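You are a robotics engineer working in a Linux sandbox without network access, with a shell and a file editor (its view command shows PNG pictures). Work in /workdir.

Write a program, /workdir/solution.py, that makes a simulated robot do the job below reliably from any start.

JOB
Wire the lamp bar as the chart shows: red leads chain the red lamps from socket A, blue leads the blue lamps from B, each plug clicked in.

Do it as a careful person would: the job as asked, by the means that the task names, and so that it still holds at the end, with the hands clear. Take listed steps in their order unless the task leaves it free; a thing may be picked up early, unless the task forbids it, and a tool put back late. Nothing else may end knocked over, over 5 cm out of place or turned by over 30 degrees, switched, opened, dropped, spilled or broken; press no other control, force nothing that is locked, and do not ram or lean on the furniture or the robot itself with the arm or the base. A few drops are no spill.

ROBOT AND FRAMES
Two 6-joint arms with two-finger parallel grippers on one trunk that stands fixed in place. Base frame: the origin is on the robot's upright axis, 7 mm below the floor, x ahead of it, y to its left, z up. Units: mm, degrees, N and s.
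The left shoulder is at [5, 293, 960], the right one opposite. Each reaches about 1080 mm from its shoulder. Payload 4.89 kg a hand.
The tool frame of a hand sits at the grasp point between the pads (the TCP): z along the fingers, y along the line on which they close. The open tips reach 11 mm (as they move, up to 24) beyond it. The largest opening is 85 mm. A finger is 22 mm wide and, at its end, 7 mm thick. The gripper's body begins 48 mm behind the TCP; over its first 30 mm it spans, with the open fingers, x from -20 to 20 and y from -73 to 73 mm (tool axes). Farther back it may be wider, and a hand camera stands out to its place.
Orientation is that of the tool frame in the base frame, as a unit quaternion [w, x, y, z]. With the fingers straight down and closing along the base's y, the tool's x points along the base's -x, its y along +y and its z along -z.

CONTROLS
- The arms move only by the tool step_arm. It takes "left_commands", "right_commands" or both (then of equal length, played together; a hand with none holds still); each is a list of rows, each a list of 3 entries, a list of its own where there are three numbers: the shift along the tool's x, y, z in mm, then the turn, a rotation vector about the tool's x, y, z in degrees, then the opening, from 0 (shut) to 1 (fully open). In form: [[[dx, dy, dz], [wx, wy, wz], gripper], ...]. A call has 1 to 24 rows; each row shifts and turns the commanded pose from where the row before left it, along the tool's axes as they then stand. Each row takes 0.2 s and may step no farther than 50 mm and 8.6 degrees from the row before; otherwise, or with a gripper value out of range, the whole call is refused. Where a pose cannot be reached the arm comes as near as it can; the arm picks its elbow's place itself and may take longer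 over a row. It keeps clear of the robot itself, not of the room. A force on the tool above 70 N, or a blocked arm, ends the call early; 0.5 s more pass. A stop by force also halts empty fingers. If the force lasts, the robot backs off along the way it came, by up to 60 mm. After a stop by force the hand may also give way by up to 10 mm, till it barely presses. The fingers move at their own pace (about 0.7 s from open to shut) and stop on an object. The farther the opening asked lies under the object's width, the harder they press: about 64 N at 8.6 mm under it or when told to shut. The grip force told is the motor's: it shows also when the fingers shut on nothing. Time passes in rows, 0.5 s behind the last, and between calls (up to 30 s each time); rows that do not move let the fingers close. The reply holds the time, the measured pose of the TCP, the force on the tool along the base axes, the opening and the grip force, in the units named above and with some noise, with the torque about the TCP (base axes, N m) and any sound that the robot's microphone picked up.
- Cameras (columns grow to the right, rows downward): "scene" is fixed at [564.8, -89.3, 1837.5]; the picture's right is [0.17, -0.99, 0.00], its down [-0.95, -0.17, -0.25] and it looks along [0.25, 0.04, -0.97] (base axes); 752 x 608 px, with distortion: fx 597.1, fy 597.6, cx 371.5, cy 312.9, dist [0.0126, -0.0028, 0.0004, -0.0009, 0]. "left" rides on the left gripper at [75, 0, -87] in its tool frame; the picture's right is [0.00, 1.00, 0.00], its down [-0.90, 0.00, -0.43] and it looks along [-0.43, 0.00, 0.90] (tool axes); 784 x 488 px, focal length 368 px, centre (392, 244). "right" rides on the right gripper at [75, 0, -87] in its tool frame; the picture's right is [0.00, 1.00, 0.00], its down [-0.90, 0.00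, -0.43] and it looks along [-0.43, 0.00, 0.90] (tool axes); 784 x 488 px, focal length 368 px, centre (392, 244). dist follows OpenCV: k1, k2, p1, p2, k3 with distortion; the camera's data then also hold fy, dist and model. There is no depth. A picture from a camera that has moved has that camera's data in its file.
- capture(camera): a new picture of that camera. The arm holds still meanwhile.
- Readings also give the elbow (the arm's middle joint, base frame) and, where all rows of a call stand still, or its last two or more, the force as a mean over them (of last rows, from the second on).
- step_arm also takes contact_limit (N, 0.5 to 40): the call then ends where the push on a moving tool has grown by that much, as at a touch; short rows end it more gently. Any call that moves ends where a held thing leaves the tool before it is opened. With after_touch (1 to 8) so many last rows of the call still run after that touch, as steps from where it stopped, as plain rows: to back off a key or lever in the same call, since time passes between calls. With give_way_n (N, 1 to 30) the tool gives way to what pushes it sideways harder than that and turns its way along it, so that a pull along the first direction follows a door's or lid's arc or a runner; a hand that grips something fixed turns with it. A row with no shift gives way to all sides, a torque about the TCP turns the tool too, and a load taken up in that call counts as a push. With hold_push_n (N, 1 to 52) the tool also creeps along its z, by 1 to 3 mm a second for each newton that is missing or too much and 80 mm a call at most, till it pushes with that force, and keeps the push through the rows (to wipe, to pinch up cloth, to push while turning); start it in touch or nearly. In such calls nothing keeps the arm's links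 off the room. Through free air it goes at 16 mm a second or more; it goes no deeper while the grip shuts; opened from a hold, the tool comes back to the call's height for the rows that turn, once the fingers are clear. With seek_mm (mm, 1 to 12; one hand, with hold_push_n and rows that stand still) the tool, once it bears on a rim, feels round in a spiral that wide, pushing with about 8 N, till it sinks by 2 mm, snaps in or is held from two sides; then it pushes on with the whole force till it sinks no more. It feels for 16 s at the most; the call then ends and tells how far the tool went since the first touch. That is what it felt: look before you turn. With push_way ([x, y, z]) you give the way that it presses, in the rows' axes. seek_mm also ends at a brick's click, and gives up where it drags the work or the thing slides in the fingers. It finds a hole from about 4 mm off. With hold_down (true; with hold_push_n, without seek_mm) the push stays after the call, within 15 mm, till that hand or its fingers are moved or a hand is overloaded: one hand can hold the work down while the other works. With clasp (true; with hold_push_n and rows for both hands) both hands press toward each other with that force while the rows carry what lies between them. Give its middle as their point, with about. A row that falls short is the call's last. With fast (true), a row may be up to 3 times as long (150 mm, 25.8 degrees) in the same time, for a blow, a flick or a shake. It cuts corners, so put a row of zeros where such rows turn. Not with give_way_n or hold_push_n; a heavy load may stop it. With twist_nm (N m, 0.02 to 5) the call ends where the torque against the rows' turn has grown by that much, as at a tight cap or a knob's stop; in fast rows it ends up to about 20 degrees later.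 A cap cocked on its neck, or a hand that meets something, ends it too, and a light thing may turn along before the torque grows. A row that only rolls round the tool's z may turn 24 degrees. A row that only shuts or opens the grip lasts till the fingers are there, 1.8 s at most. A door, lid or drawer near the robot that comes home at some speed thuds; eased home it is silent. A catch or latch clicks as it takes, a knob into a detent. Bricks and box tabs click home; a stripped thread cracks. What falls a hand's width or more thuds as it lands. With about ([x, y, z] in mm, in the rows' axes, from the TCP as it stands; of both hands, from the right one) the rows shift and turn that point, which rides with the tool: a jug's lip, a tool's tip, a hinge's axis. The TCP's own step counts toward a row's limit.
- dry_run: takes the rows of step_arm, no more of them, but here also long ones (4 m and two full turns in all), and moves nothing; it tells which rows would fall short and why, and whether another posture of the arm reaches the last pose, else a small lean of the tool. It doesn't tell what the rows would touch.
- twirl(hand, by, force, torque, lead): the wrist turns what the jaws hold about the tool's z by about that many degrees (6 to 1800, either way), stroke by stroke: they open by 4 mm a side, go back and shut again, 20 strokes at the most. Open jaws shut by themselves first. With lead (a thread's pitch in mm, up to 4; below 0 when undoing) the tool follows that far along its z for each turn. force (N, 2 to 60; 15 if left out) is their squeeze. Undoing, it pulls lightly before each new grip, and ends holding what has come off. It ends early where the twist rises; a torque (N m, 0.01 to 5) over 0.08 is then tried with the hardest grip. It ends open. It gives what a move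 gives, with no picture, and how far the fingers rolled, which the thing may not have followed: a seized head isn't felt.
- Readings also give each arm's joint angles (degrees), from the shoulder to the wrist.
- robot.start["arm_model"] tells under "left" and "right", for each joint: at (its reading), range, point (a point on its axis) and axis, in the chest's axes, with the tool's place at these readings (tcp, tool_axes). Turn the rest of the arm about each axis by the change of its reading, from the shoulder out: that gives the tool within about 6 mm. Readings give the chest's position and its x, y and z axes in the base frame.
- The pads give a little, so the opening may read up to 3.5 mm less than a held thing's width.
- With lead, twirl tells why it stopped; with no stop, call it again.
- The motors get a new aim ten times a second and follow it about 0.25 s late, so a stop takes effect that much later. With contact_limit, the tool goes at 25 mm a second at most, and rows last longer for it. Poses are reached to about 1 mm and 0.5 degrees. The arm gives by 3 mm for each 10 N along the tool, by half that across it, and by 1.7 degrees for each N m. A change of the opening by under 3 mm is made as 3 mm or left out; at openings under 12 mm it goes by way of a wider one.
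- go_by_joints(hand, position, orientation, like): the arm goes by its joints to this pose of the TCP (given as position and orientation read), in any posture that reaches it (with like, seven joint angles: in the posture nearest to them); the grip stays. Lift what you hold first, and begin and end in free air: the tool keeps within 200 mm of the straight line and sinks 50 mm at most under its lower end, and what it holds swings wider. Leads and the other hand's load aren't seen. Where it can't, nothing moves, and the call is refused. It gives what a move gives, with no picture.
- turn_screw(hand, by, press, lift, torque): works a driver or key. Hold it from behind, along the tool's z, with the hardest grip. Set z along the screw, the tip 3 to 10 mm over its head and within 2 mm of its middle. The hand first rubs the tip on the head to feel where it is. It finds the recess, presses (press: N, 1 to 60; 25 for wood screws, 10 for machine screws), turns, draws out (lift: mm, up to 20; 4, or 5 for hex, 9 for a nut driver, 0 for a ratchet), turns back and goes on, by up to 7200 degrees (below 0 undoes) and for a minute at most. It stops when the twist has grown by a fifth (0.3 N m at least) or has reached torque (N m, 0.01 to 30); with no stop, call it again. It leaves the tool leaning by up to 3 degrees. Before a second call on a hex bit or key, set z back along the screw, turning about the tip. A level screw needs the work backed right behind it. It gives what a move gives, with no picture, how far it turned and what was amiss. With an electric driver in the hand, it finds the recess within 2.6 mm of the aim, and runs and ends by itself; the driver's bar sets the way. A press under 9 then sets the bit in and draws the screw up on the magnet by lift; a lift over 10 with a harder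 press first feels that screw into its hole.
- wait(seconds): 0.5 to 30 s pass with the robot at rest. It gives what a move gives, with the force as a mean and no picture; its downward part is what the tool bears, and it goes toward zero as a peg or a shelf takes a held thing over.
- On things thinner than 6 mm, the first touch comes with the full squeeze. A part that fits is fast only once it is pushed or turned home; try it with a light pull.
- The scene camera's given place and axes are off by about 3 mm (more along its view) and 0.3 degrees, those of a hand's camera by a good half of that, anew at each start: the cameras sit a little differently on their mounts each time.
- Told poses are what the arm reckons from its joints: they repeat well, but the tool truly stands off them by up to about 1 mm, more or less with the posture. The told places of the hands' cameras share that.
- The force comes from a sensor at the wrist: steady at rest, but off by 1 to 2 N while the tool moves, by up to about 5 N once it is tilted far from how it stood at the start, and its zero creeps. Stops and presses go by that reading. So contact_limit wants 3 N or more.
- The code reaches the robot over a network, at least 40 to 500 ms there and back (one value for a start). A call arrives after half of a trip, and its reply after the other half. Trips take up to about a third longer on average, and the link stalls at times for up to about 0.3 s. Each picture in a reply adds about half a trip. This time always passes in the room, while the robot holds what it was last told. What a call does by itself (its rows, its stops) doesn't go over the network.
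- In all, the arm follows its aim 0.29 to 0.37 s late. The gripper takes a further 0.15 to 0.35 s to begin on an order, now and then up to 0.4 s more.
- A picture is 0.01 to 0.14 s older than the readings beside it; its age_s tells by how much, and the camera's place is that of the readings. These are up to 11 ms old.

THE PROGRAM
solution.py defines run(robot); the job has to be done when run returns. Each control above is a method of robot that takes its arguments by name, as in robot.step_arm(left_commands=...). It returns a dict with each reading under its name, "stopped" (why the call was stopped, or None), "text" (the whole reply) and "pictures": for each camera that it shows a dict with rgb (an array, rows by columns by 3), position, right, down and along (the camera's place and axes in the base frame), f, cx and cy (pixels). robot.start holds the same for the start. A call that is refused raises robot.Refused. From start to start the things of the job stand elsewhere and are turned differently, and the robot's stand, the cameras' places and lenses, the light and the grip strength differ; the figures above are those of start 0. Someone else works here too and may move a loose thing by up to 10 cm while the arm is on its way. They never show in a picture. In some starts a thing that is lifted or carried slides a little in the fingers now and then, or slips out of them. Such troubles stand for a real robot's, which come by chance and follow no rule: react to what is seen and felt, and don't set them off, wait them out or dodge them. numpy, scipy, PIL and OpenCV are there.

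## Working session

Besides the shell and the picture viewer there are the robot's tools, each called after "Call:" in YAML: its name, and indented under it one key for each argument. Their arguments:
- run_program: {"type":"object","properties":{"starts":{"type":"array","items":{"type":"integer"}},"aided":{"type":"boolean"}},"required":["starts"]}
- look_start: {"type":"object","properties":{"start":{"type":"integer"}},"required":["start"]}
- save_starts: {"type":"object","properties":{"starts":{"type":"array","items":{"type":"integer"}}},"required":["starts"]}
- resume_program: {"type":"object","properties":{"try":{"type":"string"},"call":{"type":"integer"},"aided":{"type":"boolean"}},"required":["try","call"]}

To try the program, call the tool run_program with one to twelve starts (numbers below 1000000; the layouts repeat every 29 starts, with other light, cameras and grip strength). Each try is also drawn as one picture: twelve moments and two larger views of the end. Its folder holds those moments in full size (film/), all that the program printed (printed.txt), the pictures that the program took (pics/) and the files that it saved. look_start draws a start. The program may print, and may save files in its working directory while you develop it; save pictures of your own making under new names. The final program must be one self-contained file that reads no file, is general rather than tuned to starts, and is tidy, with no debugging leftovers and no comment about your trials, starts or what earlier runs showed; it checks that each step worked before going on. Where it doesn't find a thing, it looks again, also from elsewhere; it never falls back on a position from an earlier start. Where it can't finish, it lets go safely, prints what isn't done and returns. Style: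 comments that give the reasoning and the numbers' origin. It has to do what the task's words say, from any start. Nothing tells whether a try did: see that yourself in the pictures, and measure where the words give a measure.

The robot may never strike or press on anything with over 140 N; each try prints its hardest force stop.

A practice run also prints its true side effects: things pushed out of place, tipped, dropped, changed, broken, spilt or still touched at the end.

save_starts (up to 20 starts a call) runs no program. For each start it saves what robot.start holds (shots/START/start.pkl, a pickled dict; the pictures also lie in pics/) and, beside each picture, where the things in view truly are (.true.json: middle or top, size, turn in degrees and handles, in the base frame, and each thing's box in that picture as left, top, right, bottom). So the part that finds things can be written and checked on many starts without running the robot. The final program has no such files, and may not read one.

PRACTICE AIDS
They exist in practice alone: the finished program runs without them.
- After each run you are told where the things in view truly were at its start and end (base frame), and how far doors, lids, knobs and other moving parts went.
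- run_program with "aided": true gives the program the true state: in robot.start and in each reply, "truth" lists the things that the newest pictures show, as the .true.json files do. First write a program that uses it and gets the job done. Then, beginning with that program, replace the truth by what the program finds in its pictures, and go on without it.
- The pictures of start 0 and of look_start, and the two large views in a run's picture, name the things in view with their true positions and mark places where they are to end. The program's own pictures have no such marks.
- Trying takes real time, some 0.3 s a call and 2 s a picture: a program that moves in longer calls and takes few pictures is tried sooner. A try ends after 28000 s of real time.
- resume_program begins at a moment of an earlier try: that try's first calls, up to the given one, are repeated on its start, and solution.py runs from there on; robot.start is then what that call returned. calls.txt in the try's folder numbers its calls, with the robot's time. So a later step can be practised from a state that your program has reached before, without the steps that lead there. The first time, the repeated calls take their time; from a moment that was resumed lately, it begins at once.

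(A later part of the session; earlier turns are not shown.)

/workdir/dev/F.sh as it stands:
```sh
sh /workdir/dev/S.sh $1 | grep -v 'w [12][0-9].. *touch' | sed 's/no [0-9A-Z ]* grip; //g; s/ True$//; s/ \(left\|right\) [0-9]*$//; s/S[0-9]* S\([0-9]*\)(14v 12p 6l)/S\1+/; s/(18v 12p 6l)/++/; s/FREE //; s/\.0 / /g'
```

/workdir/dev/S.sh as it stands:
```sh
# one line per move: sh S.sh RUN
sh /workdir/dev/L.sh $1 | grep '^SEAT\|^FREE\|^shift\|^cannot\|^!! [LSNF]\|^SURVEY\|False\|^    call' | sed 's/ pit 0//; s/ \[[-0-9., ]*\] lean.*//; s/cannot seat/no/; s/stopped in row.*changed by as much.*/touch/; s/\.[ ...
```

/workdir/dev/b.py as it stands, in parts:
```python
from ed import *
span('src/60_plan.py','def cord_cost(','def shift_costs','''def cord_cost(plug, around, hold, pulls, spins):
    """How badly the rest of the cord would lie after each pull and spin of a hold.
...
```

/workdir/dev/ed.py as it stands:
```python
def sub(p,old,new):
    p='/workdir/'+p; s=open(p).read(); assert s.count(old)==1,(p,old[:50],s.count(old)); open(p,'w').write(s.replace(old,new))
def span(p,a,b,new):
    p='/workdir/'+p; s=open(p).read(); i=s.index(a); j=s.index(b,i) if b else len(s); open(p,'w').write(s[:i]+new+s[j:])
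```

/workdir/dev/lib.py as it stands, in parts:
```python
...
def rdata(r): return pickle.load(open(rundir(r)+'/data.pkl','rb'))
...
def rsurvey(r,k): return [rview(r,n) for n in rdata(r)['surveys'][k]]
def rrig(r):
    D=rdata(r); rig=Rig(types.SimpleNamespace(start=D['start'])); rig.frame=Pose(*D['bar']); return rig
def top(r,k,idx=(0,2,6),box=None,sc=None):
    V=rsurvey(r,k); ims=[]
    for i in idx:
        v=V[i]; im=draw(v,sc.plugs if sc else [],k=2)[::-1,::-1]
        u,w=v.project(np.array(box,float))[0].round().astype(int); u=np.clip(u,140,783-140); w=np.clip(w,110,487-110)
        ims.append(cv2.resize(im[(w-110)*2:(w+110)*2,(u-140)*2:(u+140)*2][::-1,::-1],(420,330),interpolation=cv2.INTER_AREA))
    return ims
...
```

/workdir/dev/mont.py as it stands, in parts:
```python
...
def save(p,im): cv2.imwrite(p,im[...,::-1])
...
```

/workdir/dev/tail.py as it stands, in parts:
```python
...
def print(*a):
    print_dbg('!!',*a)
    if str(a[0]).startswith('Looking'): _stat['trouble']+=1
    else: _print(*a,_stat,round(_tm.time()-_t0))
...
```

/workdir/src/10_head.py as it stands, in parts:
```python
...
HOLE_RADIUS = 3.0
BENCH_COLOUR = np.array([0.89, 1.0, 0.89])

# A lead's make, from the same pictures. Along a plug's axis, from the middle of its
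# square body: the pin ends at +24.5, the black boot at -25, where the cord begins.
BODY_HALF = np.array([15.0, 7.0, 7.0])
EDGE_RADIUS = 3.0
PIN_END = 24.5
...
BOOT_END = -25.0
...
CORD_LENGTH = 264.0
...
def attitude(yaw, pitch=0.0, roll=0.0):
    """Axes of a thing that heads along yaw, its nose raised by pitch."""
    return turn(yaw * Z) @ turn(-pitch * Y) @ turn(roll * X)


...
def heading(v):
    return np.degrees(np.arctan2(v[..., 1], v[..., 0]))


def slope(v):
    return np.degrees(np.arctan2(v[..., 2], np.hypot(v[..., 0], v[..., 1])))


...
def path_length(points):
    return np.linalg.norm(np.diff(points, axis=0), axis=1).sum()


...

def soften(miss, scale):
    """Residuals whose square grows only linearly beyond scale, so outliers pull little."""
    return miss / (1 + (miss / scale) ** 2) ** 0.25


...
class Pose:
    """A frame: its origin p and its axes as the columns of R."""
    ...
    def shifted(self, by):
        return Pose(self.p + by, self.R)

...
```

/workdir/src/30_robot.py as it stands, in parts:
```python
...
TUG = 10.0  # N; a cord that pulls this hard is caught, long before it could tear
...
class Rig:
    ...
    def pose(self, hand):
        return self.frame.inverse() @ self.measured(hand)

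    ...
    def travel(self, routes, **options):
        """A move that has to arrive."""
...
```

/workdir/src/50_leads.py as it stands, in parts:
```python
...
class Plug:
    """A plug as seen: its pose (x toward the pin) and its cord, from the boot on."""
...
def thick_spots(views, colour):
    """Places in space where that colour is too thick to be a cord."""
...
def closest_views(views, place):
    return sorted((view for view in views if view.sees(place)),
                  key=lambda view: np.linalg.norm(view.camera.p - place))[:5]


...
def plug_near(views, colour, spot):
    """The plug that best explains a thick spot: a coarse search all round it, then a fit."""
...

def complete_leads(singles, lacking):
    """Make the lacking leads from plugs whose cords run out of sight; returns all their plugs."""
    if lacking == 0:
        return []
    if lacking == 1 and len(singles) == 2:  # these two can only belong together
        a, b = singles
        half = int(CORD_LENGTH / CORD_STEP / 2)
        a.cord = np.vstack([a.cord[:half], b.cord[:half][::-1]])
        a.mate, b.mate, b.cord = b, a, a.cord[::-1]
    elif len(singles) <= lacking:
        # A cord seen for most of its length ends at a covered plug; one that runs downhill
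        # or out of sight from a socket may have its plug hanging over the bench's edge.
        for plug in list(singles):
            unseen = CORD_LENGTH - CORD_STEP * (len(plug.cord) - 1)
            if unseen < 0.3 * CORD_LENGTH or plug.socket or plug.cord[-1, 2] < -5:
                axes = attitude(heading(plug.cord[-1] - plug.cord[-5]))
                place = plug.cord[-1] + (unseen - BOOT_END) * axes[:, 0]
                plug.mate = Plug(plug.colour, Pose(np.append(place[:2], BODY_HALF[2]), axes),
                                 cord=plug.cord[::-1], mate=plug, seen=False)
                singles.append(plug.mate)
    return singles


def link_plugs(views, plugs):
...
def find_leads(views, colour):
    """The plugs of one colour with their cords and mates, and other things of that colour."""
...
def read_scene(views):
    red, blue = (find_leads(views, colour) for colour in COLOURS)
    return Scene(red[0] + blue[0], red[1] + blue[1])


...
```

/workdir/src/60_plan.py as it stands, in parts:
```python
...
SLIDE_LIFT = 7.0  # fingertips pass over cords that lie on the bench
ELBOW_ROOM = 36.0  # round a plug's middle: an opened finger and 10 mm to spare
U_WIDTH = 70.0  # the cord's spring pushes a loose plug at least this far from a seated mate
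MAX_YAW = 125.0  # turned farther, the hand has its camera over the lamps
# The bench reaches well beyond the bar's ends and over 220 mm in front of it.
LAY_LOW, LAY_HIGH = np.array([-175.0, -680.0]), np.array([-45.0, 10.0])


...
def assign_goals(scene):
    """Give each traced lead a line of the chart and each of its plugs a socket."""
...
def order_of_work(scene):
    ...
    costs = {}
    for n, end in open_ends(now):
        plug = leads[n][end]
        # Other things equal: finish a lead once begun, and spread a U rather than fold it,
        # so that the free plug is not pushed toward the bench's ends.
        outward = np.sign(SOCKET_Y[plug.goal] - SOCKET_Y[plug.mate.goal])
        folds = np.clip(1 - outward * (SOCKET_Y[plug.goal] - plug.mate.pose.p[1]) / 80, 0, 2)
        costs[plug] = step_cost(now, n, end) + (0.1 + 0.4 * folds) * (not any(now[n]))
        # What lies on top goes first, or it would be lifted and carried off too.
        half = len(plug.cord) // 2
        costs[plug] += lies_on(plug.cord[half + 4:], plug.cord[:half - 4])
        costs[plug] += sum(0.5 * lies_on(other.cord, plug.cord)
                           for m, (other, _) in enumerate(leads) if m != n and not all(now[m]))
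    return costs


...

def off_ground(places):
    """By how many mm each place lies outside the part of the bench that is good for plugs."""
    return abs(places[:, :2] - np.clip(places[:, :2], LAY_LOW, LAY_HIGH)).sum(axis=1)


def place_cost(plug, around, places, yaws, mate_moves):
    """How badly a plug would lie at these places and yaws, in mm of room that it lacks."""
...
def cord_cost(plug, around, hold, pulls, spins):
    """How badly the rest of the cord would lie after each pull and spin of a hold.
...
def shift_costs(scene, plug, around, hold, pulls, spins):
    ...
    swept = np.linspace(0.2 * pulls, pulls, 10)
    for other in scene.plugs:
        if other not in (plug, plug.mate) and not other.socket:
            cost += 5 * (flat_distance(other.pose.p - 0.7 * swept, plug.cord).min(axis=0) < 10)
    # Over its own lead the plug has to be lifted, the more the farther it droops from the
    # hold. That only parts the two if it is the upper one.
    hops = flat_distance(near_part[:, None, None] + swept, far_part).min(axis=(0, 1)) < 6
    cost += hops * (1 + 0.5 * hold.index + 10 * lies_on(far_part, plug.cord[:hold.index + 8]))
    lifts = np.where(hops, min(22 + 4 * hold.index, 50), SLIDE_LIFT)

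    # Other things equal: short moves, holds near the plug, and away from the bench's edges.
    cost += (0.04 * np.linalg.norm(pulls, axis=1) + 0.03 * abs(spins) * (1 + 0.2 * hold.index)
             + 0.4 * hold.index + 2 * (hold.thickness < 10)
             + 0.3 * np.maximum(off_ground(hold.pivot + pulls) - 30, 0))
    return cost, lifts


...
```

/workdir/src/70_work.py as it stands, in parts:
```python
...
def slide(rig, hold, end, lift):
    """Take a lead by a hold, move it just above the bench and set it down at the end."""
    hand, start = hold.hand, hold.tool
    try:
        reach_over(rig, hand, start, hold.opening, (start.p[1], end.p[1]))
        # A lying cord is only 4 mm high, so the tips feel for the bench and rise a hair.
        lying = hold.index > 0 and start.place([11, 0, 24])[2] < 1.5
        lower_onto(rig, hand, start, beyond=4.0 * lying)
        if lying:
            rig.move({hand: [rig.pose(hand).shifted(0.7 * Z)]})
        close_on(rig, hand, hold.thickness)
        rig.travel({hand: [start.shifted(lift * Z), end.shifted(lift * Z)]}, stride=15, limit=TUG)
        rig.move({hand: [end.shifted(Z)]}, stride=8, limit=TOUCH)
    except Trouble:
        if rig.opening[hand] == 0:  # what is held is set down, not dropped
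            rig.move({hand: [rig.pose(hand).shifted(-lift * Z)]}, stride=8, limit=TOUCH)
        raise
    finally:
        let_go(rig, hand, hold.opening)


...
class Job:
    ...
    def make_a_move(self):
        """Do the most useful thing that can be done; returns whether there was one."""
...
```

Call:
run_program:
  starts: [587,609,642,677,710,743]

```text
start 587: the program ran to its end; ended at 1010 s after 522 calls; force stops 0; side effects: none; picture: runs/024_start587/film.png
truly, at the start (base frame, mm): red plug lead middle [681.0, 375.0, 737.0]; red barrel plug middle [764.0, 377.0, 741.0], turned -110.0 degrees; red barrel plug middle [763.0, 330.0, 741.0], turned -118.0 degrees; red plug lead middle [740.0, 61.0, 738.0]; red barrel plug middle [824.0, 112.0, 741.0], turned -72.0 degrees; red barrel plug middle [824.0, 43.0, 741.0], turned -75.0 degrees; red plug lead middle [686.0, -163.0, 738.0]; red barrel plug middle [759.0, -96.0, 741.0], turned -79.0 degrees; red barrel plug middle [780.0, -217.0, 741.0], turned -101.0 degrees; blue plug lead middle [639.0, 279.0, 738.0]; blue barrel plug middle [736.0, 277.0, 741.0], turned -119.0 degrees; blue barrel plug middle [683.0, 185.0, 741.0], turned -137.0 degrees; blue plug lead middle [736.0, -55.0, 738.0]; blue barrel plug middle [817.0, -22.0, 741.0], turned -82.0 degrees; blue barrel plug middle [827.0, -87.0, 741.0], turned -82.0 degrees; blue plug lead middle [717.0, -159.0, 738.0]
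truly, at the end (base frame, mm): red plug lead middle [749.0, 295.0, 755.0]; red barrel plug middle [828.0, 350.0, 771.0], turned -86.0 degrees; red barrel plug middle [834.0, 246.0, 770.0], turned -87.0 degrees; red plug lead middle [766.0, 124.0, 755.0]; red barrel plug middle [839.0, 203.0, 770.0], turned -85.0 degrees; red barrel plug middle [850.0, 56.0, 770.0], turned -86.0 degrees; red plug lead middle [780.0, -68.0, 757.0]; red barrel plug middle [853.0, 14.0, 770.0], turned -86.0 degrees; red barrel plug middle [864.0, -134.0, 770.0], turned -86.0 degrees; blue plug lead middle [759.0, 223.0, 757.0]; blue barrel plug middle [831.0, 308.0, 770.0], turned -86.0 degrees; blue barrel plug middle [842.0, 151.0, 770.0], turned -86.0 degrees; blue plug lead middle [772.0, 36.0, 757.0]; blue barrel plug middle [845.0, 108.0, 770.0], turned -85.0 degrees; blue barrel plug middle [857.0, -39.0, 770.0], turned -86.0 degrees; blue plug lead middle [787.0, -166.0, 758.0]
All six leads are wired and clicked in. {'seat': 15, 'slide': 4, 'trouble': 3, 'extra': 1} 1126

start 609: the program ran to its end; ended at 2287 s after 1099 calls; force stops 0; side effects: none; picture: runs/024_start609/film.png
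truly, at the start (base frame, mm): red plug lead middle [684.0, 162.0, 752.0]; red barrel plug middle [782.0, 128.0, 754.0], turned -120.0 degrees; red barrel plug middle [729.0, 103.0, 754.0], turned -110.0 degrees; red plug lead middle [729.0, -60.0, 752.0]; red barrel plug middle [816.0, -14.0, 754.0], turned -79.0 degrees; red barrel plug middle [811.0, -72.0, 754.0], turned -69.0 degrees; red plug lead middle [738.0, -308.0, 750.0]; red barrel plug middle [788.0, -241.0, 754.0], turned -74.0 degrees; red barrel plug middle [829.0, -285.0, 754.0], turned -39.0 degrees; blue plug lead middle [720.0, 126.0, 750.0]; blue barrel plug middle [808.0, 157.0, 754.0], turned -98.0 degrees; blue barrel plug middle [801.0, 99.0, 754.0], turned -86.0 degrees; blue plug lead middle [727.0, -120.0, 750.0]; blue barrel plug middle [816.0, -131.0, 754.0], turned -113.0 degrees; blue barrel plug middle [802.0, -159.0, 754.0], turned -99.0 degrees; blue plug lead middle [664.0, -475.0, 750.0]
truly, at the end (base frame, mm): red plug lead middle [802.0, 161.0, 768.0]; red barrel plug middle [885.0, 216.0, 782.0], turned -95.0 degrees; red barrel plug middle [875.0, 111.0, 782.0], turned -95.0 degrees; red plug lead middle [786.0, 3.0, 771.0]; red barrel plug middle [871.0, 69.0, 783.0], turned -95.0 degrees; red barrel plug middle [858.0, -78.0, 783.0], turned -96.0 degrees; red plug lead middle [767.0, -184.0, 771.0]; red barrel plug middle [853.0, -120.0, 783.0], turned -95.0 degrees; red barrel plug middle [839.0, -267.0, 782.0], turned -96.0 degrees; blue plug lead middle [796.0, 100.0, 770.0]; blue barrel plug middle [881.0, 174.0, 783.0], turned -95.0 degrees; blue barrel plug middle [865.0, 17.0, 783.0], turned -96.0 degrees; blue plug lead middle [776.0, -91.0, 771.0]; blue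 barrel plug middle [862.0, -25.0, 782.0], turned -95.0 degrees; blue barrel plug middle [849.0, -172.0, 783.0], turned -96.0 degrees; blue plug lead middle [758.0, -280.0, 771.0]
All six leads are wired and clicked in. {'seat': 15, 'slide': 14, 'trouble': 12, 'extra': 48} 2462

start 642: the program ran to its end; ended at 1763 s after 990 calls; force stops 0; side effects: none; picture: runs/024_start642/film.png
truly, at the start (base frame, mm): red plug lead middle [719.0, 251.0, 736.0]; red barrel plug middle [805.0, 211.0, 740.0], turned -131.0 degrees; red barrel plug middle [774.0, 198.0, 740.0], turned -117.0 degrees; red plug lead middle [750.0, 7.0, 740.0]; red barrel plug middle [789.0, -37.0, 740.0], turned -140.0 degrees; red barrel plug middle [844.0, -19.0, 741.0], turned -120.0 degrees; red plug lead middle [759.0, -234.0, 736.0]; red barrel plug middle [852.0, -252.0, 740.0], turned -113.0 degrees; red barrel plug middle [824.0, -289.0, 740.0], turned -109.0 degrees; blue plug lead middle [730.0, 85.0, 736.0]; blue barrel plug middle [823.0, 102.0, 740.0], turned -96.0 degrees; blue barrel plug middle [808.0, 64.0, 740.0], turned -78.0 degrees; blue plug lead middle [752.0, -207.0, 738.0]; blue barrel plug middle [788.0, -131.0, 740.0], turned -51.0 degrees; blue barrel plug middle [856.0, -185.0, 740.0], turned -72.0 degrees; blue plug lead middle [711.0, -416.0, 736.0]
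truly, at the end (base frame, mm): red plug lead middle [812.0, 141.0, 756.0]; red barrel plug middle [885.0, 212.0, 769.0], turned -88.0 degrees; red barrel plug middle [890.0, 107.0, 769.0], turned -88.0 degrees; red plug lead middle [815.0, -13.0, 756.0]; red barrel plug middle [891.0, 65.0, 768.0], turned -87.0 degrees; red barrel plug middle [895.0, -83.0, 768.0], turned -89.0 degrees; red plug lead middle [822.0, -202.0, 755.0]; red barrel plug middle [898.0, -125.0, 769.0], turned -88.0 degrees; red barrel plug middle [903.0, -273.0, 768.0], turned -88.0 degrees; blue plug lead middle [813.0, 89.0, 754.0]; blue barrel plug middle [888.0, 170.0, 769.0], turned -88.0 degrees; blue barrel plug middle [893.0, 12.0, 769.0], turned -88.0 degrees; blue plug lead middle [818.0, -106.0, 754.0]; blue barrel plug middle [894.0, -30.0, 769.0], turned -87.0 degrees; blue barrel plug middle [899.0, -178.0, 768.0], turned -89.0 degrees; blue plug lead middle [823.0, -297.0, 757.0]
All six leads are wired and clicked in. {'seat': 13, 'slide': 13, 'trouble': 4, 'extra': 44} 2060

start 677: the program ran to its end; ended at 892 s after 531 calls; force stops 0; side effects: none; picture: runs/024_start677/film.png
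truly, at the start (base frame, mm): red plug lead middle [591.0, 279.0, 737.0]; red barrel plug middle [688.0, 270.0, 742.0], turned -96.0 degrees; red barrel plug middle [652.0, 222.0, 742.0], turned -108.0 degrees; red plug lead middle [683.0, 83.0, 738.0]; red barrel plug middle [773.0, 33.0, 742.0], turned -132.0 degrees; red barrel plug middle [708.0, 10.0, 742.0], turned -151.0 degrees; red plug lead middle [599.0, -240.0, 738.0]; red barrel plug middle [647.0, -135.0, 742.0], turned -44.0 degrees; red barrel plug middle [697.0, -271.0, 742.0], turned -69.0 degrees; blue plug lead middle [689.0, 109.0, 740.0]; blue barrel plug middle [765.0, 174.0, 742.0], turned -70.0 degrees; blue barrel plug middle [779.0, 85.0, 743.0], turned -76.0 degrees; blue plug lead middle [703.0, -201.0, 738.0]; blue barrel plug middle [782.0, -179.0, 742.0], turned -98.0 degrees; blue barrel plug middle [795.0, -207.0, 742.0], turned -75.0 degrees; blue plug lead middle [684.0, -383.0, 738.0]
truly, at the end (base frame, mm): red plug lead middle [718.0, 195.0, 765.0]; red barrel plug middle [802.0, 249.0, 770.0], turned -89.0 degrees; red barrel plug middle [804.0, 144.0, 771.0], turned -89.0 degrees; red plug lead middle [727.0, 24.0, 757.0]; red barrel plug middle [805.0, 102.0, 771.0], turned -88.0 degrees; red barrel plug middle [807.0, -45.0, 770.0], turned -90.0 degrees; red plug lead middle [731.0, -162.0, 758.0]; red barrel plug middle [808.0, -88.0, 771.0], turned -88.0 degrees; red barrel plug middle [812.0, -236.0, 771.0], turned -89.0 degrees; blue plug lead middle [726.0, 127.0, 757.0]; blue barrel plug middle [803.0, 207.0, 771.0], turned -89.0 degrees; blue barrel plug middle [805.0, 49.0, 771.0], turned -89.0 degrees; blue plug lead middle [729.0, -72.0, 759.0]; blue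 barrel plug middle [807.0, 7.0, 771.0], turned -89.0 degrees; blue barrel plug middle [810.0, -141.0, 771.0], turned -89.0 degrees; blue plug lead middle [731.0, -259.0, 760.0]
All six leads are wired and clicked in. {'seat': 13, 'slide': 6, 'trouble': 3, 'extra': 1} 1037

start 710: the program ran to its end; ended at 1432 s after 765 calls; force stops 0; side effects: none; picture: runs/024_start710/film.png
truly, at the start (base frame, mm): red plug lead middle [705.0, 315.0, 744.0]; red barrel plug middle [780.0, 373.0, 748.0], turned -80.0 degrees; red barrel plug middle [800.0, 278.0, 748.0], turned -89.0 degrees; red plug lead middle [709.0, 97.0, 744.0]; red barrel plug middle [798.0, 121.0, 748.0], turned -95.0 degrees; red barrel plug middle [793.0, 56.0, 748.0], turned -95.0 degrees; red plug lead middle [712.0, -127.0, 744.0]; red barrel plug middle [780.0, -85.0, 748.0], turned -95.0 degrees; red barrel plug middle [804.0, -113.0, 748.0], turned -60.0 degrees; blue plug lead middle [673.0, 163.0, 746.0]; blue barrel plug middle [743.0, 225.0, 748.0], turned -78.0 degrees; blue barrel plug middle [761.0, 167.0, 749.0], turned -57.0 degrees; blue plug lead middle [687.0, -42.0, 744.0]; blue barrel plug middle [767.0, -11.0, 748.0], turned -77.0 degrees; blue barrel plug middle [777.0, -44.0, 748.0], turned -78.0 degrees; blue plug lead middle [680.0, -217.0, 744.0]
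truly, at the end (base frame, mm): red plug lead middle [748.0, 299.0, 761.0]; red barrel plug middle [831.0, 353.0, 777.0], turned -89.0 degrees; red barrel plug middle [831.0, 249.0, 777.0], turned -90.0 degrees; red plug lead middle [752.0, 132.0, 763.0]; red barrel plug middle [831.0, 206.0, 777.0], turned -89.0 degrees; red barrel plug middle [831.0, 59.0, 777.0], turned -90.0 degrees; red plug lead middle [752.0, -59.0, 765.0]; red barrel plug middle [831.0, 16.0, 776.0], turned -90.0 degrees; red barrel plug middle [832.0, -131.0, 777.0], turned -90.0 degrees; blue plug lead middle [756.0, 226.0, 767.0]; blue barrel plug middle [831.0, 311.0, 777.0], turned -89.0 degrees; blue barrel plug middle [831.0, 154.0, 776.0], turned 174.0 degrees; blue plug lead middle [751.0, 37.0, 763.0]; blue barrel plug middle [830.0, 111.0, 777.0], turned -88.0 degrees; blue barrel plug middle [831.0, -36.0, 776.0], turned -91.0 degrees; blue plug lead middle [752.0, -155.0, 767.0]
All six leads are wired and clicked in. {'seat': 15, 'slide': 5, 'trouble': 3, 'extra': 30} 1632

start 743: the program ran to its end; ended at 877 s after 500 calls; force stops 0; side effects: none; picture: runs/024_start743/film.png
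truly, at the start (base frame, mm): red plug lead middle [703.0, 211.0, 738.0]; red barrel plug middle [787.0, 244.0, 741.0], turned -68.0 degrees; red barrel plug middle [788.0, 166.0, 741.0], turned -104.0 degrees; red plug lead middle [694.0, 18.0, 737.0]; red barrel plug middle [791.0, 33.0, 741.0], turned -120.0 degrees; red barrel plug middle [758.0, -24.0, 741.0], turned -120.0 degrees; red plug lead middle [690.0, -254.0, 738.0]; red barrel plug middle [775.0, -198.0, 741.0], turned -60.0 degrees; red barrel plug middle [766.0, -263.0, 741.0], turned -56.0 degrees; blue plug lead middle [608.0, 92.0, 737.0]; blue barrel plug middle [694.0, 112.0, 741.0], turned -112.0 degrees; blue barrel plug middle [686.0, 20.0, 741.0], turned -115.0 degrees; blue plug lead middle [698.0, -167.0, 737.0]; blue barrel plug middle [685.0, -76.0, 741.0], turned -12.0 degrees; blue barrel plug middle [779.0, -109.0, 741.0], turned -60.0 degrees; blue plug lead middle [716.0, -403.0, 737.0]
truly, at the end (base frame, mm): red plug lead middle [754.0, 209.0, 752.0]; red barrel plug middle [838.0, 254.0, 770.0], turned -92.0 degrees; red barrel plug middle [834.0, 149.0, 770.0], turned -93.0 degrees; red plug lead middle [754.0, 24.0, 752.0]; red barrel plug middle [832.0, 107.0, 770.0], turned -92.0 degrees; red barrel plug middle [825.0, -40.0, 769.0], turned -93.0 degrees; red plug lead middle [743.0, -151.0, 756.0]; red barrel plug middle [824.0, -83.0, 770.0], turned -92.0 degrees; red barrel plug middle [818.0, -231.0, 770.0], turned -92.0 degrees; blue plug lead middle [756.0, 136.0, 756.0]; blue barrel plug middle [837.0, 212.0, 770.0], turned -92.0 degrees; blue barrel plug middle [830.0, 54.0, 770.0], turned -93.0 degrees; blue plug lead middle [746.0, -60.0, 753.0]; blue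 barrel plug middle [828.0, 12.0, 769.0], turned -92.0 degrees; blue barrel plug middle [822.0, -135.0, 770.0], turned -93.0 degrees; blue plug lead middle [737.0, -248.0, 759.0]
All six leads are wired and clicked in. {'seat': 15, 'slide': 3, 'trouble': 4, 'extra': 0} 1014
```

```bash
cd /workdir; for s in 609 642 710; do echo "== $s"; sh dev/F.sh 024_start$s | grep -v '^[S0-9+ ]* SEAT' | grep -v 'FAULT slid' | sed 's/S[0-9]* S[0-9]*(14v [0-9]*p [0-9]l) //; s/ goal / /; s/ lift / l/' | cut -c1-125; done; grep -h 'FAULT hang' runs/024_start{587,677,743}/log.txt | cut -c1-150
```

```text
== 609
S0 !! FAULT moved blue [-62, -380, 7] yaw -2 4 IN [-31. -86.   0.] -28
S1 !! FAULT moved red  [-62, -235, 7] yaw 16 1 OUT [-39. -72.   0.] 21
S3 !! FAULT hang red  [-142, -109, 7] yaw -65 1 IN [-110.  170.    7.]
!! FAULT drop [-48. -48.  55.]
    call 185 387.3 left [-48, -48, 55] F [0, 0, -1] w 0  stopped in row 1 (left hand): the held thing left the tool; the comm
!! Looking again: slipped (injected)
!! FAULT drop [ -89. -313.   56.]
!! Looking again: slipped (injected)
!! FAULT drop [ -43. -390.   56.]
!! Looking again: slipped (injected)
S44+ S45++ shift 17.5 idx 6 at -102 [240, 110, -70] l46 red  [-22, 102, 7] yaw 32 1 IN
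S47+ S48++ shift 26.4 idx 9 at -89 [260, 140, -70] l50 red  [-90, 120, 7] yaw 73 1 IN
    call 721 1512.9 left [-122, 37, 83] F [-0, 1, -4] w 2.9  touch
!! Looking again: touch
S50+ S51++ shift 23.8 idx 7 at -99 [260, 140, -70] l50 red  [-86, 130, 7] yaw 73 1 IN
    call 758 1589.3 left [-125, 35, 84] F [0, 1, -4] w 2.4  touch
!! Looking again: touch
S53+ S54++ shift 25.5 idx 9 at -114 [260, 55, -110] l7 red  [-83, 132, 7] yaw 70 1 IN
    call 795 1666.4 left [-146, -15, 48] F [1, 5, -1] w 2.9  touch
!! Looking again: touch
S56+ S57++ shift 24.7 idx 9 at -85 [260, 110, -110] l7 red  [-133, 117, 7] yaw 92 1 IN
    call 832 1744.6 left [-149, -25, 51] F [1, 5, -1] w 2.4  touch
!! Looking again: touch
S59+ S60++ shift 27.9 idx 12 at -80 [280, 140, -70] l7 red  [-159, 103, 7] yaw 104 1 IN
    call 869 1820.1 left [-148, -22, 52] F [-0, 4, -1] w 2.4  touch
!! Looking again: touch
S62+ S63++ shift 29.4 idx 12 at -71 [280, 140, -70] l7 red  [-144, 98, 7] yaw 96 1 IN
    call 906 1896 left [-142, -21, 56] F [-0, 4, -1] w 2.9  touch
!! Looking again: touch
S65+ S66++ shift 27.1 idx 12 at -72 [280, 140, -70] l7 red  [-157, 94, 7] yaw 105 1 IN
    call 943 1971.4 left [-150, -17, 60] F [0, 5, -2] w 3.1  touch
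!! Looking again: touch
S68+ S69++ shift 32.7 idx 12 at -73 [280, 140, -70] l7 red  [-163, 90, 7] yaw 105 1 IN
    call 980 2046.1 left [-147, -23, 62] F [0, 0, 0] w 2.9  touch
!! Looking again: touch
S71+ S72++ shift 35.5 idx 9 at -74 [260, 140, -110] l7 red  [-157, 106, 7] yaw 105 1 IN
    call 1017 2120.5 left [-153, -19, 60] F [0, 5, -3] w 2.9  touch
!! Looking again: touch
S74+ S75++ shift 35.6 idx 9 at -74 [280, 140, -110] l7 red  [-166, 105, 7] yaw 111 1 IN
S77 
== 642
S0 !! FAULT moved red  [-120, -245, 7] yaw -53 1 OUT [-22.  76.   0.] 29
S2+ S3++ !! FAULT moved red  [-127, -9, 7] yaw -29 1 IN [ -2. -93.   0.] 50
S5 !! FAULT hang red  [-50, -63, 7] yaw -14 1 IN [-110.  170.    7.]
!! FAULT drop [ -87. -517.   55.]
!! Looking again: slipped (injected)
S28+ S29++ blue [-93, -130, 8] yaw 16 pit -4 2 IN False
shift 4.5 idx 0 at 28 [100, 35, 0] l7 blue [-77, -108, 7] yaw -10 B
S34+ S35++ shift 10.8 idx 3 at -110 [240, 80, -70] l7 red  [-24, 111, 7] yaw 37 1 IN
S37+ S38++ shift 21.2 idx 9 at -100 [260, 80, -110] l7 red  [-129, 135, 7] yaw 99 1 IN
S40+ S41++ shift 8.3 idx 0 at 29 [220, 80, 0] l22 red  [-81, -162, 8] yaw -52 pit -8 3 IN
S52+ S53++ shift 27.4 idx 9 at -72 [260, 140, -110] l7 red  [-150, 99, 7] yaw 132 1 IN
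!! Looking again: the jaws closed to 0 mm instead of 4.0
S55+ S56++ shift 35.9 idx 15 at -109 [240, 80, 0] l7 red  [-32, -14, 7] yaw -31 1 IN
S58+ S59++ shift 15.5 idx 5 at -103 [280, 55, -110] l7 red  [-99, 132, 7] yaw 62 1 IN
S61+ S62++ shift 32.7 idx 9 at -71 [280, 80, -110] l50 red  [-123, 107, 7] yaw 79 1 IN
    call 873 1558.9 left [-137, 37, 27] F [-0, 0, 3] w 0  touch
!! Looking again: the jaws closed to 0 mm instead of 4.0
S64+ S65++ shift 22.2 idx 15 at -88 [260, 110, 0] l7 red  [-67, -3, 7] yaw -55 1 IN
    call 909 1622.4 left [-158, -23, 34] F [0, 0, 0] w 2.9  touch
!! Looking again: touch
S67+ S68++ shift 30.2 idx 9 at -79 [280, 140, -110] l7 red  [-171, 116, 7] yaw 117 1 IN
S70 
== 710
S0 !! FAULT moved blue [-79, -608, 7] yaw -55 4 OUT [ 5. 61.  0.] 24
    call 31 41.1 right [-105, -507, 28] F [-0, -0, 1] w 2.5  touch
S1 !! FAULT moved blue [-80, -364, 7] yaw 13 2 OUT [ 12. -63.   0.] 40
S3 !! FAULT hang blue [-61, -176, 7] yaw -32 2 IN [-110.  128.    7.]
!! FAULT drop [ -48. -293.   56.]
!! Looking again: slipped (injected)
!! FAULT drop [ -59. -347.   76.]
!! Looking again: slipped (injected)
!! FAULT drop [ -52. -529.   76.]
!! Looking again: slipped (injected)
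S41+ S42++ shift 7 idx 9 at -79 [220, 35, 0] l7 red  [-33, -273, 7] yaw -30 3 IN
S47+ S48++ shift 43.4 idx 6 at -78 [260, 140, -70] l46 blue [-107, 117, 7] yaw 94 2 IN
S50 
!! FAULT hang red  [-70.2, 11.2, 7.0] yaw 35 pit 0 flaw 0.44 L 264 link 7 alt 999 in None goal A [-110.  110.    7.]
!! FAULT hang red  [-62.8, 3.7, 8.3] yaw 48 pit -4 flaw 0.36 L 265 link 4 alt 999 in None goal A [-110.  110.    7.]
!! FAULT hang blue [-152.1, -234.7, 7.0] yaw -82 pit 0 flaw 0.41 L 268 link 4 alt 999 in None goal 2 IN [-110.  128.    7.]
```

```bash
cd /workdir/dev; python3 - <<'E' 2>&1 | tail -5
from lib import *
a=top('024_start609',48,idx=(6,8,16),box=(-110,70,0),sc=read_scene(rsurvey('024_start609',48)))
b=top('024_start609',57,idx=(6,8,16),box=(-110,70,0))
k=len(rdata('024_start710')['surveys'])-1
c=top('024_start710',k,idx=(0,2,6),box=(-40,-200,30))
Image.fromarray(np.vstack([np.hstack(x) for x in (a,b,c)])).save('/workdir/v/a.png') if 'Image' in dir() else cv2.imwrite('/workdir/v/a.png',np.vstack([np.hstack(x) for x in (a,b,c)])[...,::-1])
E
```

```text
(no output)
```

View /workdir/v/a.png

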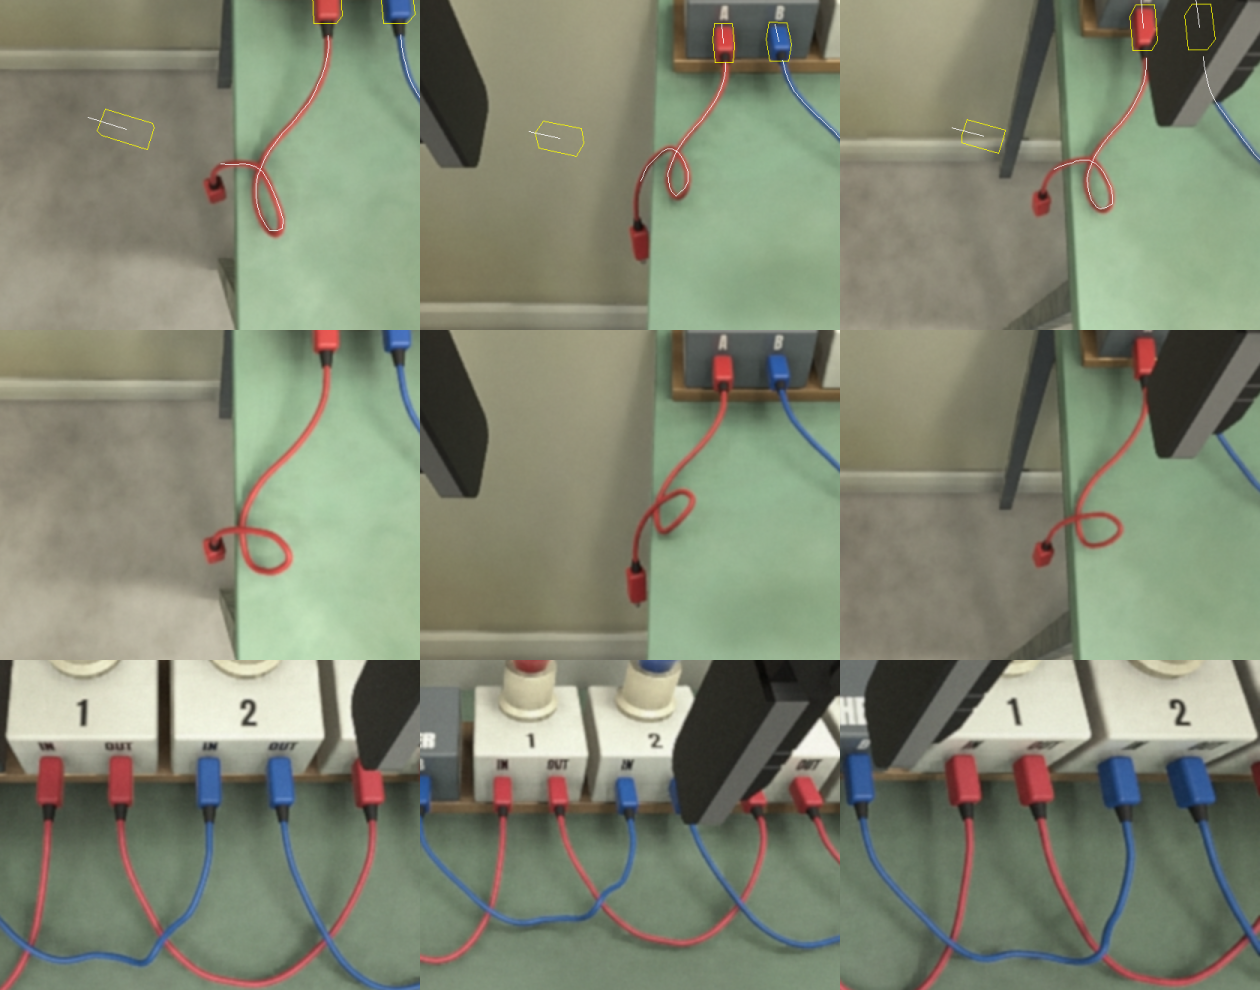

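```bash
cd /workdir/dev; python3 - <<'E' 2>&1 | tail -40
from lib import *
for r,k in (('024_start609',48),('024_start609',6),('024_start642',8),('024_start710',6)):
    V=rsurvey(r,k); col='blue' if '710' in r else 'red'
    for W in (V[:8],V):
        sp=[s for s in thick_spots(W,col) if s[1]>40]
        out=[]
        for s in sp[:3]:
            se=closest_views(W,s); p=plug_near(se,col,s) if len(se)>1 else None
            out.append((s.round().tolist(),len(se),p and (p.pose.p.round().tolist(),round(slope(p.pose.R[:,0])),round(p.flaw,2))))
        P,_=find_leads(W,col)
        print(r,k,len(W),out,[(p.seen,p.traced,p.pose.p.round().tolist(),len(p.cord),p.cord[0].round().tolist()) for p in P if p.pose.p[1]>40])
E
grep -n -A12 'FAULT hang' ../runs/024_start{609,642,710}/log.txt | grep 'call' | awk '{print $1,$3}' | sed 's/log.txt-[0-9]*-//' | awk '{a[$1]=$2}END{for(k in a)print k,a[k]}'
```

```text
024_start609 48 8 [] [(False, False, [-112.0, 120.0, 7.0], 40, [-110.0, 65.0, -22.0])]
024_start609 48 18 [] [(False, False, [-90.0, 121.0, 7.0], 39, [-108.0, 63.0, -18.0])]
024_start609 6 8 [] [(False, False, [-33.0, 104.0, 7.0], 38, [-86.0, 63.0, -23.0])]
024_start609 6 18 [] [(False, False, [-21.0, 101.0, 7.0], 36, [-89.0, 61.0, -10.0])]
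024_start642 8 8 [] [(False, False, [-135.0, 101.0, 7.0], 41, [-103.0, 64.0, -34.0])]
024_start642 8 18 [] [(False, False, [-33.0, 117.0, 7.0], 34, [-100.0, 56.0, 5.0])]
024_start710 6 8 [] [(False, False, [-108.0, 99.0, 7.0], 44, [-105.0, 68.0, -30.0])]
024_start710 6 18 [] [(False, False, [-86.0, 117.0, 7.0], 39, [-103.0, 59.0, -5.0])]
../runs/024_start642/ 122
../runs/024_start609/ 108
../runs/024_start710/ 109
```

```bash
cd /workdir/dev; cp -r ../src /tmp/src_024; python3 - <<'E'
from ed import *
f='src/50_leads.py'
span(f,'''        # A cord seen for most of its length ends''','''    return singles

''','''        singles = singles + list(filter(None, map(unseen_mate, singles)))
''')
sub(f,'''def complete_leads(''','''def unseen_mate(plug):
    """The plug at the far end of a cord that runs out of sight, or None if that is too unsure.

    Where the cord dips under the bench's top or leaves its safe part, the plug hangs
    over the edge. Else, with most of the cord seen or held by a socket, it lies covered.
    """
    end = plug.cord[-1]
    rest = CORD_LENGTH - path_length(plug.cord) - BOOT_END
    axes = attitude(heading(end - plug.cord[-5]))
    if end[2] < -5 or off_ground(end[None])[0] > 40:
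        place = end - rest * Z
    elif rest < 0.4 * CORD_LENGTH or plug.socket:
        place = np.append((end + rest * axes[:, 0])[:2], BODY_HALF[2])
    else:
        return None
    plug.mate = Plug(plug.colour, Pose(place, axes), cord=plug.cord[::-1], mate=plug, seen=False)
    return plug.mate


def complete_leads(''')
f='src/60_plan.py'
sub(f,'''# The bench reaches well beyond the bar's ends and over 220 mm in front of it.
LAY_LOW, LAY_HIGH = np.array([-175.0, -680.0]), np.array([-45.0, 10.0])
''','')
og='''def off_ground(places):
    """By how many mm each place lies outside the part of the bench that is good for plugs."""
    return abs(places[:, :2] - np.clip(places[:, :2], LAY_LOW, LAY_HIGH)).sum(axis=1)


'''
sub(f,og,'')
sub('src/10_head.py','def soften(',og+'def soften(')
sub('src/10_head.py','''BENCH_COLOUR = np.array([0.89, 1.0, 0.89])
''','''BENCH_COLOUR = np.array([0.89, 1.0, 0.89])
# The bench reaches beyond the bar's ends and over 220 mm in front of it. Between these
# corners a plug lies well clear of the bench's edges and of the boxes.
LAY_LOW, LAY_HIGH = np.array([-175.0, -680.0]), np.array([-45.0, 10.0])
''')
sub(f,'''    lifts = np.where(hops, min(22 + 4 * hold.index, 50), SLIDE_LIFT)
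''','''    lifts = np.where(hops, min(22 + 4 * hold.index, HOP_LIFT), SLIDE_LIFT)
    if plug.pose.p[2] < 0:
        # Dragged, a hanging plug catches on the bench's edge, so it is lifted till it
        # dangles free. A spin would not turn it, but only put a loop in its cord.
        lifts[:] = path_length([plug.pose.p, *plug.cord[:hold.index + 1]]) + PIN_END
        cost += cord_cost(plug, around, hold, pulls + lifts[0] * Z, spins) + abs(spins)
''')
sub(f,'''ELBOW_ROOM =''','''HOP_LIFT = 50.0  # a plug held 40 mm down its cord still passes over a lying one
ELBOW_ROOM =''')
sub(f,'''        # What lies on top goes first,''','''        # A plug that hangs over the edge may draw its whole lead after it.
        costs[plug] -= 3.0 * (plug.pose.p[2] < 0)
        # What lies on top goes first,''')
f='src/70_work.py'
sub(f,'''        rig.travel({hand: [start.shifted(lift * Z), end.shifted(lift * Z)]}, stride=15, limit=TUG)
''','''        route = [start.shifted(lift * Z), end.shifted(lift * Z)]
        if lift > HOP_LIFT:  # a dangling plug lies down flat only if it is drawn on as it lands
            route[1:] = [route[1].shifted((start.p - end.p) / 2), end.shifted(SLIDE_LIFT * Z)]
        rig.travel({hand: route}, stride=15, limit=TUG)
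''')
E
sed -n '/^def complete_leads/,/^def link_plugs/p' ../src/50_leads.py
python3 - <<'E' 2>&1 | tail -20
import lib
from lib import *
lib.seat=lambda *a:print('seat',a[1].goal); lib.slide=lambda *a:None
for r,k in (('024_start609',48),('024_start609',6),('024_start642',8),('024_start710',6)):
    job=Job(rrig(r)); job.scene=read_scene(rsurvey(r,k)); assign_goals(job.scene); job.clicked={p.socket for p in job.scene.plugs}
    print(r,k,[p.pose.p.round() for p in job.scene.plugs if not p.seen]); job.make_a_move()
E
for s in 609 642 710; do grep -A14 'FAULT hang' ../runs/024_start$s/log.txt | grep 'call\|SURV' | tail -2 | cut -c1-80; done;  python3 mkres.py 024_start609 2; cd ..; sh build.sh dev/t_probe.py
```

```text
def complete_leads(singles, lacking):
    """Make the lacking leads from plugs whose cords run out of sight; returns all their plugs."""
    if lacking == 0:
        return []
    if lacking == 1 and len(singles) == 2:  # these two can only belong together
        a, b = singles
        half = int(CORD_LENGTH / CORD_STEP / 2)
        a.cord = np.vstack([a.cord[:half], b.cord[:half][::-1]])
        a.mate, b.mate, b.cord = b, a, a.cord[::-1]
    elif len(singles) <= lacking:
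        singles = singles + list(filter(None, map(unseen_mate, singles)))
    return singles


def link_plugs(views, plugs):
024_start609 48 [array([-108.,   63.,  -79.])]
cannot seat 1 IN grip
shift 128.2 idx 9 at -28.0 [300, 140, 0] lift 139.5
024_start609 6 [array([-89.,  61., -89.])]
cannot seat 1 IN grip
shift 96.9 idx 6 at -24.0 [260, 80, 0] lift 139.50000000000006
024_start642 8 [array([-100.,   56.,  -86.])]
cannot seat 1 IN grip
shift 50.9 idx 3 at -12.0 [260, 110, 0] lift 133.49999999999994
024_start710 6 [array([-103.,   59.,  -66.])]
cannot seat 2 IN grip
shift 71.5 idx 7 at -24.0 [260, 140, 0] lift 127.5
SURVEY 5 views 14 plugs 12 leads 6 flaw 0.55 link 20 alt 999 strays []
SURVEY 6 views 18 plugs 12 leads 6 flaw 0.54 link 23 alt 999 strays []
SURVEY 7 views 14 plugs 12 leads 6 flaw 0.54 link 24 alt 999 strays []
SURVEY 8 views 18 plugs 12 leads 6 flaw 0.86 link 116 alt 999 strays []
SURVEY 5 views 14 plugs 12 leads 6 flaw 0.54 link 12 alt 999 strays []
SURVEY 6 views 18 plugs 12 leads 6 flaw 0.54 link 12 alt 999 strays []
```

Call:
resume_program:
  try: "024_start609"
  call: 108

```text
start 609: the program ran to its end; ended at 524 s after 139 calls; force stops 0; side effects: none; picture: runs/025_start609/film.png
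truly, at the start (base frame, mm): red plug lead middle [684.0, 162.0, 752.0]; red barrel plug middle [782.0, 128.0, 754.0], turned -120.0 degrees; red barrel plug middle [729.0, 103.0, 754.0], turned -110.0 degrees; red plug lead middle [729.0, -60.0, 752.0]; red barrel plug middle [816.0, -14.0, 754.0], turned -79.0 degrees; red barrel plug middle [811.0, -72.0, 754.0], turned -69.0 degrees; red plug lead middle [738.0, -308.0, 750.0]; red barrel plug middle [788.0, -241.0, 754.0], turned -74.0 degrees; red barrel plug middle [829.0, -285.0, 754.0], turned -39.0 degrees; blue plug lead middle [720.0, 126.0, 750.0]; blue barrel plug middle [808.0, 157.0, 754.0], turned -98.0 degrees; blue barrel plug middle [801.0, 99.0, 754.0], turned -86.0 degrees; blue plug lead middle [727.0, -120.0, 750.0]; blue barrel plug middle [816.0, -131.0, 754.0], turned -113.0 degrees; blue barrel plug middle [802.0, -159.0, 754.0], turned -99.0 degrees; blue plug lead middle [664.0, -475.0, 750.0]
truly, at the end (base frame, mm): red plug lead middle [800.0, 261.0, 756.0]; red barrel plug middle [885.0, 216.0, 782.0], turned -96.0 degrees; red barrel plug middle [803.0, 291.0, 669.0], turned 19.0 degrees; red plug lead middle [671.0, -126.0, 751.0]; red barrel plug middle [740.0, -61.0, 754.0], turned -63.0 degrees; red barrel plug middle [761.0, -123.0, 754.0], turned -64.0 degrees; red plug lead middle [738.0, -310.0, 750.0]; red barrel plug middle [791.0, -246.0, 754.0], turned -74.0 degrees; blue plug lead middle [719.0, 126.0, 750.0]; blue barrel plug middle [808.0, 157.0, 754.0], turned -96.0 degrees; blue barrel plug middle [801.0, 99.0, 754.0], turned -89.0 degrees; blue plug lead middle [704.0, -171.0, 750.0]; blue barrel plug middle [810.0, -136.0, 754.0], turned -85.0 degrees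; blue barrel plug middle [763.0, -234.0, 754.0], turned -96.0 degrees; blue plug lead middle [664.0, -475.0, 750.0]; blue barrel plug middle [716.0, -395.0, 754.0], turned -53.0 degrees
['red lead A - 1 IN', 'red lead 1 OUT - 3 IN', 'red lead 3 OUT - 5 IN', 'blue lead B - 2 IN', 'blue lead 2 OUT - 4 IN', 'blue lead 4 OUT - 6 IN'] {'seat': 0, 'slide': 3, 'trouble': 2, 'extra': 8} 587
```

```bash
cd /workdir; grep -v '^      \.\|^SURVEY\|^  look\|^cannot' runs/025_start609/log.txt | sed 's/ flaw.*goal//; s/stopped in row.*changed by as much.*/touch/' | cut -c1-120
```

```text
shift 98.0 idx 6 at -23.0 [260, 80, -35] lift 139.5
FREE red  [-89.2, 60.6, -90.0] yaw 33 pit 0 1 IN True
SLIDE left 4.0 [-110.   50.   32.] [-123.  -29.   32.] 139.5
    call 29 283.8 left [-109.3, 50.3, 87.1] F [0.7, 0.5, 0.0] w 12.0   
    call 30 286.9 left [-109.7, 50.6, 32.5] F [0.6, 0.6, -0.2] w 12.0   
    call 31 288.3 left [-109.7, 50.7, 32.5] F [0.5, 0.4, -0.4] w 2.4   
    call 32 292.2 left [-110.0, 50.6, 92.0] F [1.0, 0.6, -5.5] w 2.4  touch
    call 33 296.2 left [-109.0, 50.7, 27.9] F [0.5, 1.4, 2.5] w 2.4  touch
    call 34 297.7 left [-109.4, 49.8, 28.2] F [-0.3, 0.9, 0.1] w 12.5   
    call 35 301.1 left [-110.3, 49.9, 82.9] F [0.5, 0.5, -1.4] w 12.5   
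    call 36 303.1 left [-110.3, 49.9, 82.8] F [0.4, 0.6, -1.5] w 60.0   
    call 37 308.8 left [-109.0, 50.3, 200.1] F [0.1, 0.1, -1.2] w 60.0   
!! Looking again: touch
shift 132.4 idx 5 at -19.0 [280, 80, -35] lift 145.50000000000003
FREE red  [-96.2, 60.0, -98.3] yaw 34 pit 0 1 IN True
SLIDE left 4.0 [-112.   50.   32.] [-98. -29.  32.] 145.50000000000003
    call 66 364.9 left [-112.3, 50.0, 86.9] F [0.4, 0.5, -0.3] w 12.0   
    call 67 368.1 left [-112.6, 50.5, 32.2] F [0.4, 0.7, 0.2] w 12.0   
    call 68 369.9 left [-112.6, 50.5, 32.1] F [0.3, 0.9, -0.2] w 2.4   
    call 69 383.4 left [-99.0, -23.7, 52.3] F [-0.7, 0.8, 0.0] w 2.4   
    call 70 385.0 left [-98.1, -28.7, 38.6] F [0.4, 0.0, 0.2] w 2.4   
    call 71 386.2 left [-98.3, -28.6, 32.4] F [-0.1, 0.4, 0.3] w 2.4   
    call 72 387.7 left [-98.3, -28.6, 32.4] F [0.4, 0.5, -0.2] w 12.5   
    call 73 391.1 left [-98.9, -28.5, 87.5] F [0.5, 0.4, -1.5] w 12.5   
    call 74 393.1 left [-98.9, -28.5, 87.4] F [0.5, 0.2, -1.1] w 60.5   
    call 75 398.5 left [-98.4, -28.5, 200.4] F [0.6, 0.5, -1.5] w 60.5   
shift 68.9 idx 5 at -17.0 [260, 110, 0] lift 127.5
FREE red  [-106.2, 57.2, -72.5] yaw 68 pit 0 1 IN True
SLIDE left 4.0 [-114.   42.   41.] [-133.  -66.   41.] 127.5
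    call 104 459.0 left [-113.5, 42.5, 96.4] F [0.2, 0.3, -0.2] w 12.5   
    call 105 462.2 left [-113.7, 41.5, 40.1] F [0.7, 0.4, -0.6] w 12.5   
    call 106 463.7 left [-113.8, 41.5, 40.0] F [0.6, 0.9, -0.5] w 2.4   
    call 107 466.6 left [-113.9, 42.5, 74.0] F [0.8, 1.6, -6.1] w 2.4  touch
    call 108 469.7 left [-113.1, 41.8, 28.8] F [-0.0, 1.2, 0.7] w 2.4  touch
    call 109 471.3 left [-113.9, 42.3, 28.3] F [0.1, 0.7, -0.1] w 12.5   
    call 110 474.6 left [-113.5, 42.0, 83.8] F [0.7, 0.8, -0.9] w 12.5   
    call 111 476.6 left [-113.5, 42.0, 83.8] F [0.5, 0.9, -0.9] w 60.5   
    call 112 482.2 left [-114.6, 42.3, 200.1] F [0.7, 0.7, -1.0] w 60.5   
!! Looking again: touch
!! ['red lead A - 1 IN', 'red lead 1 OUT - 3 IN', 'red lead 3 OUT - 5 IN', 'blue lead B - 2 IN', 'blue lead 2 OUT - 4 IN
```

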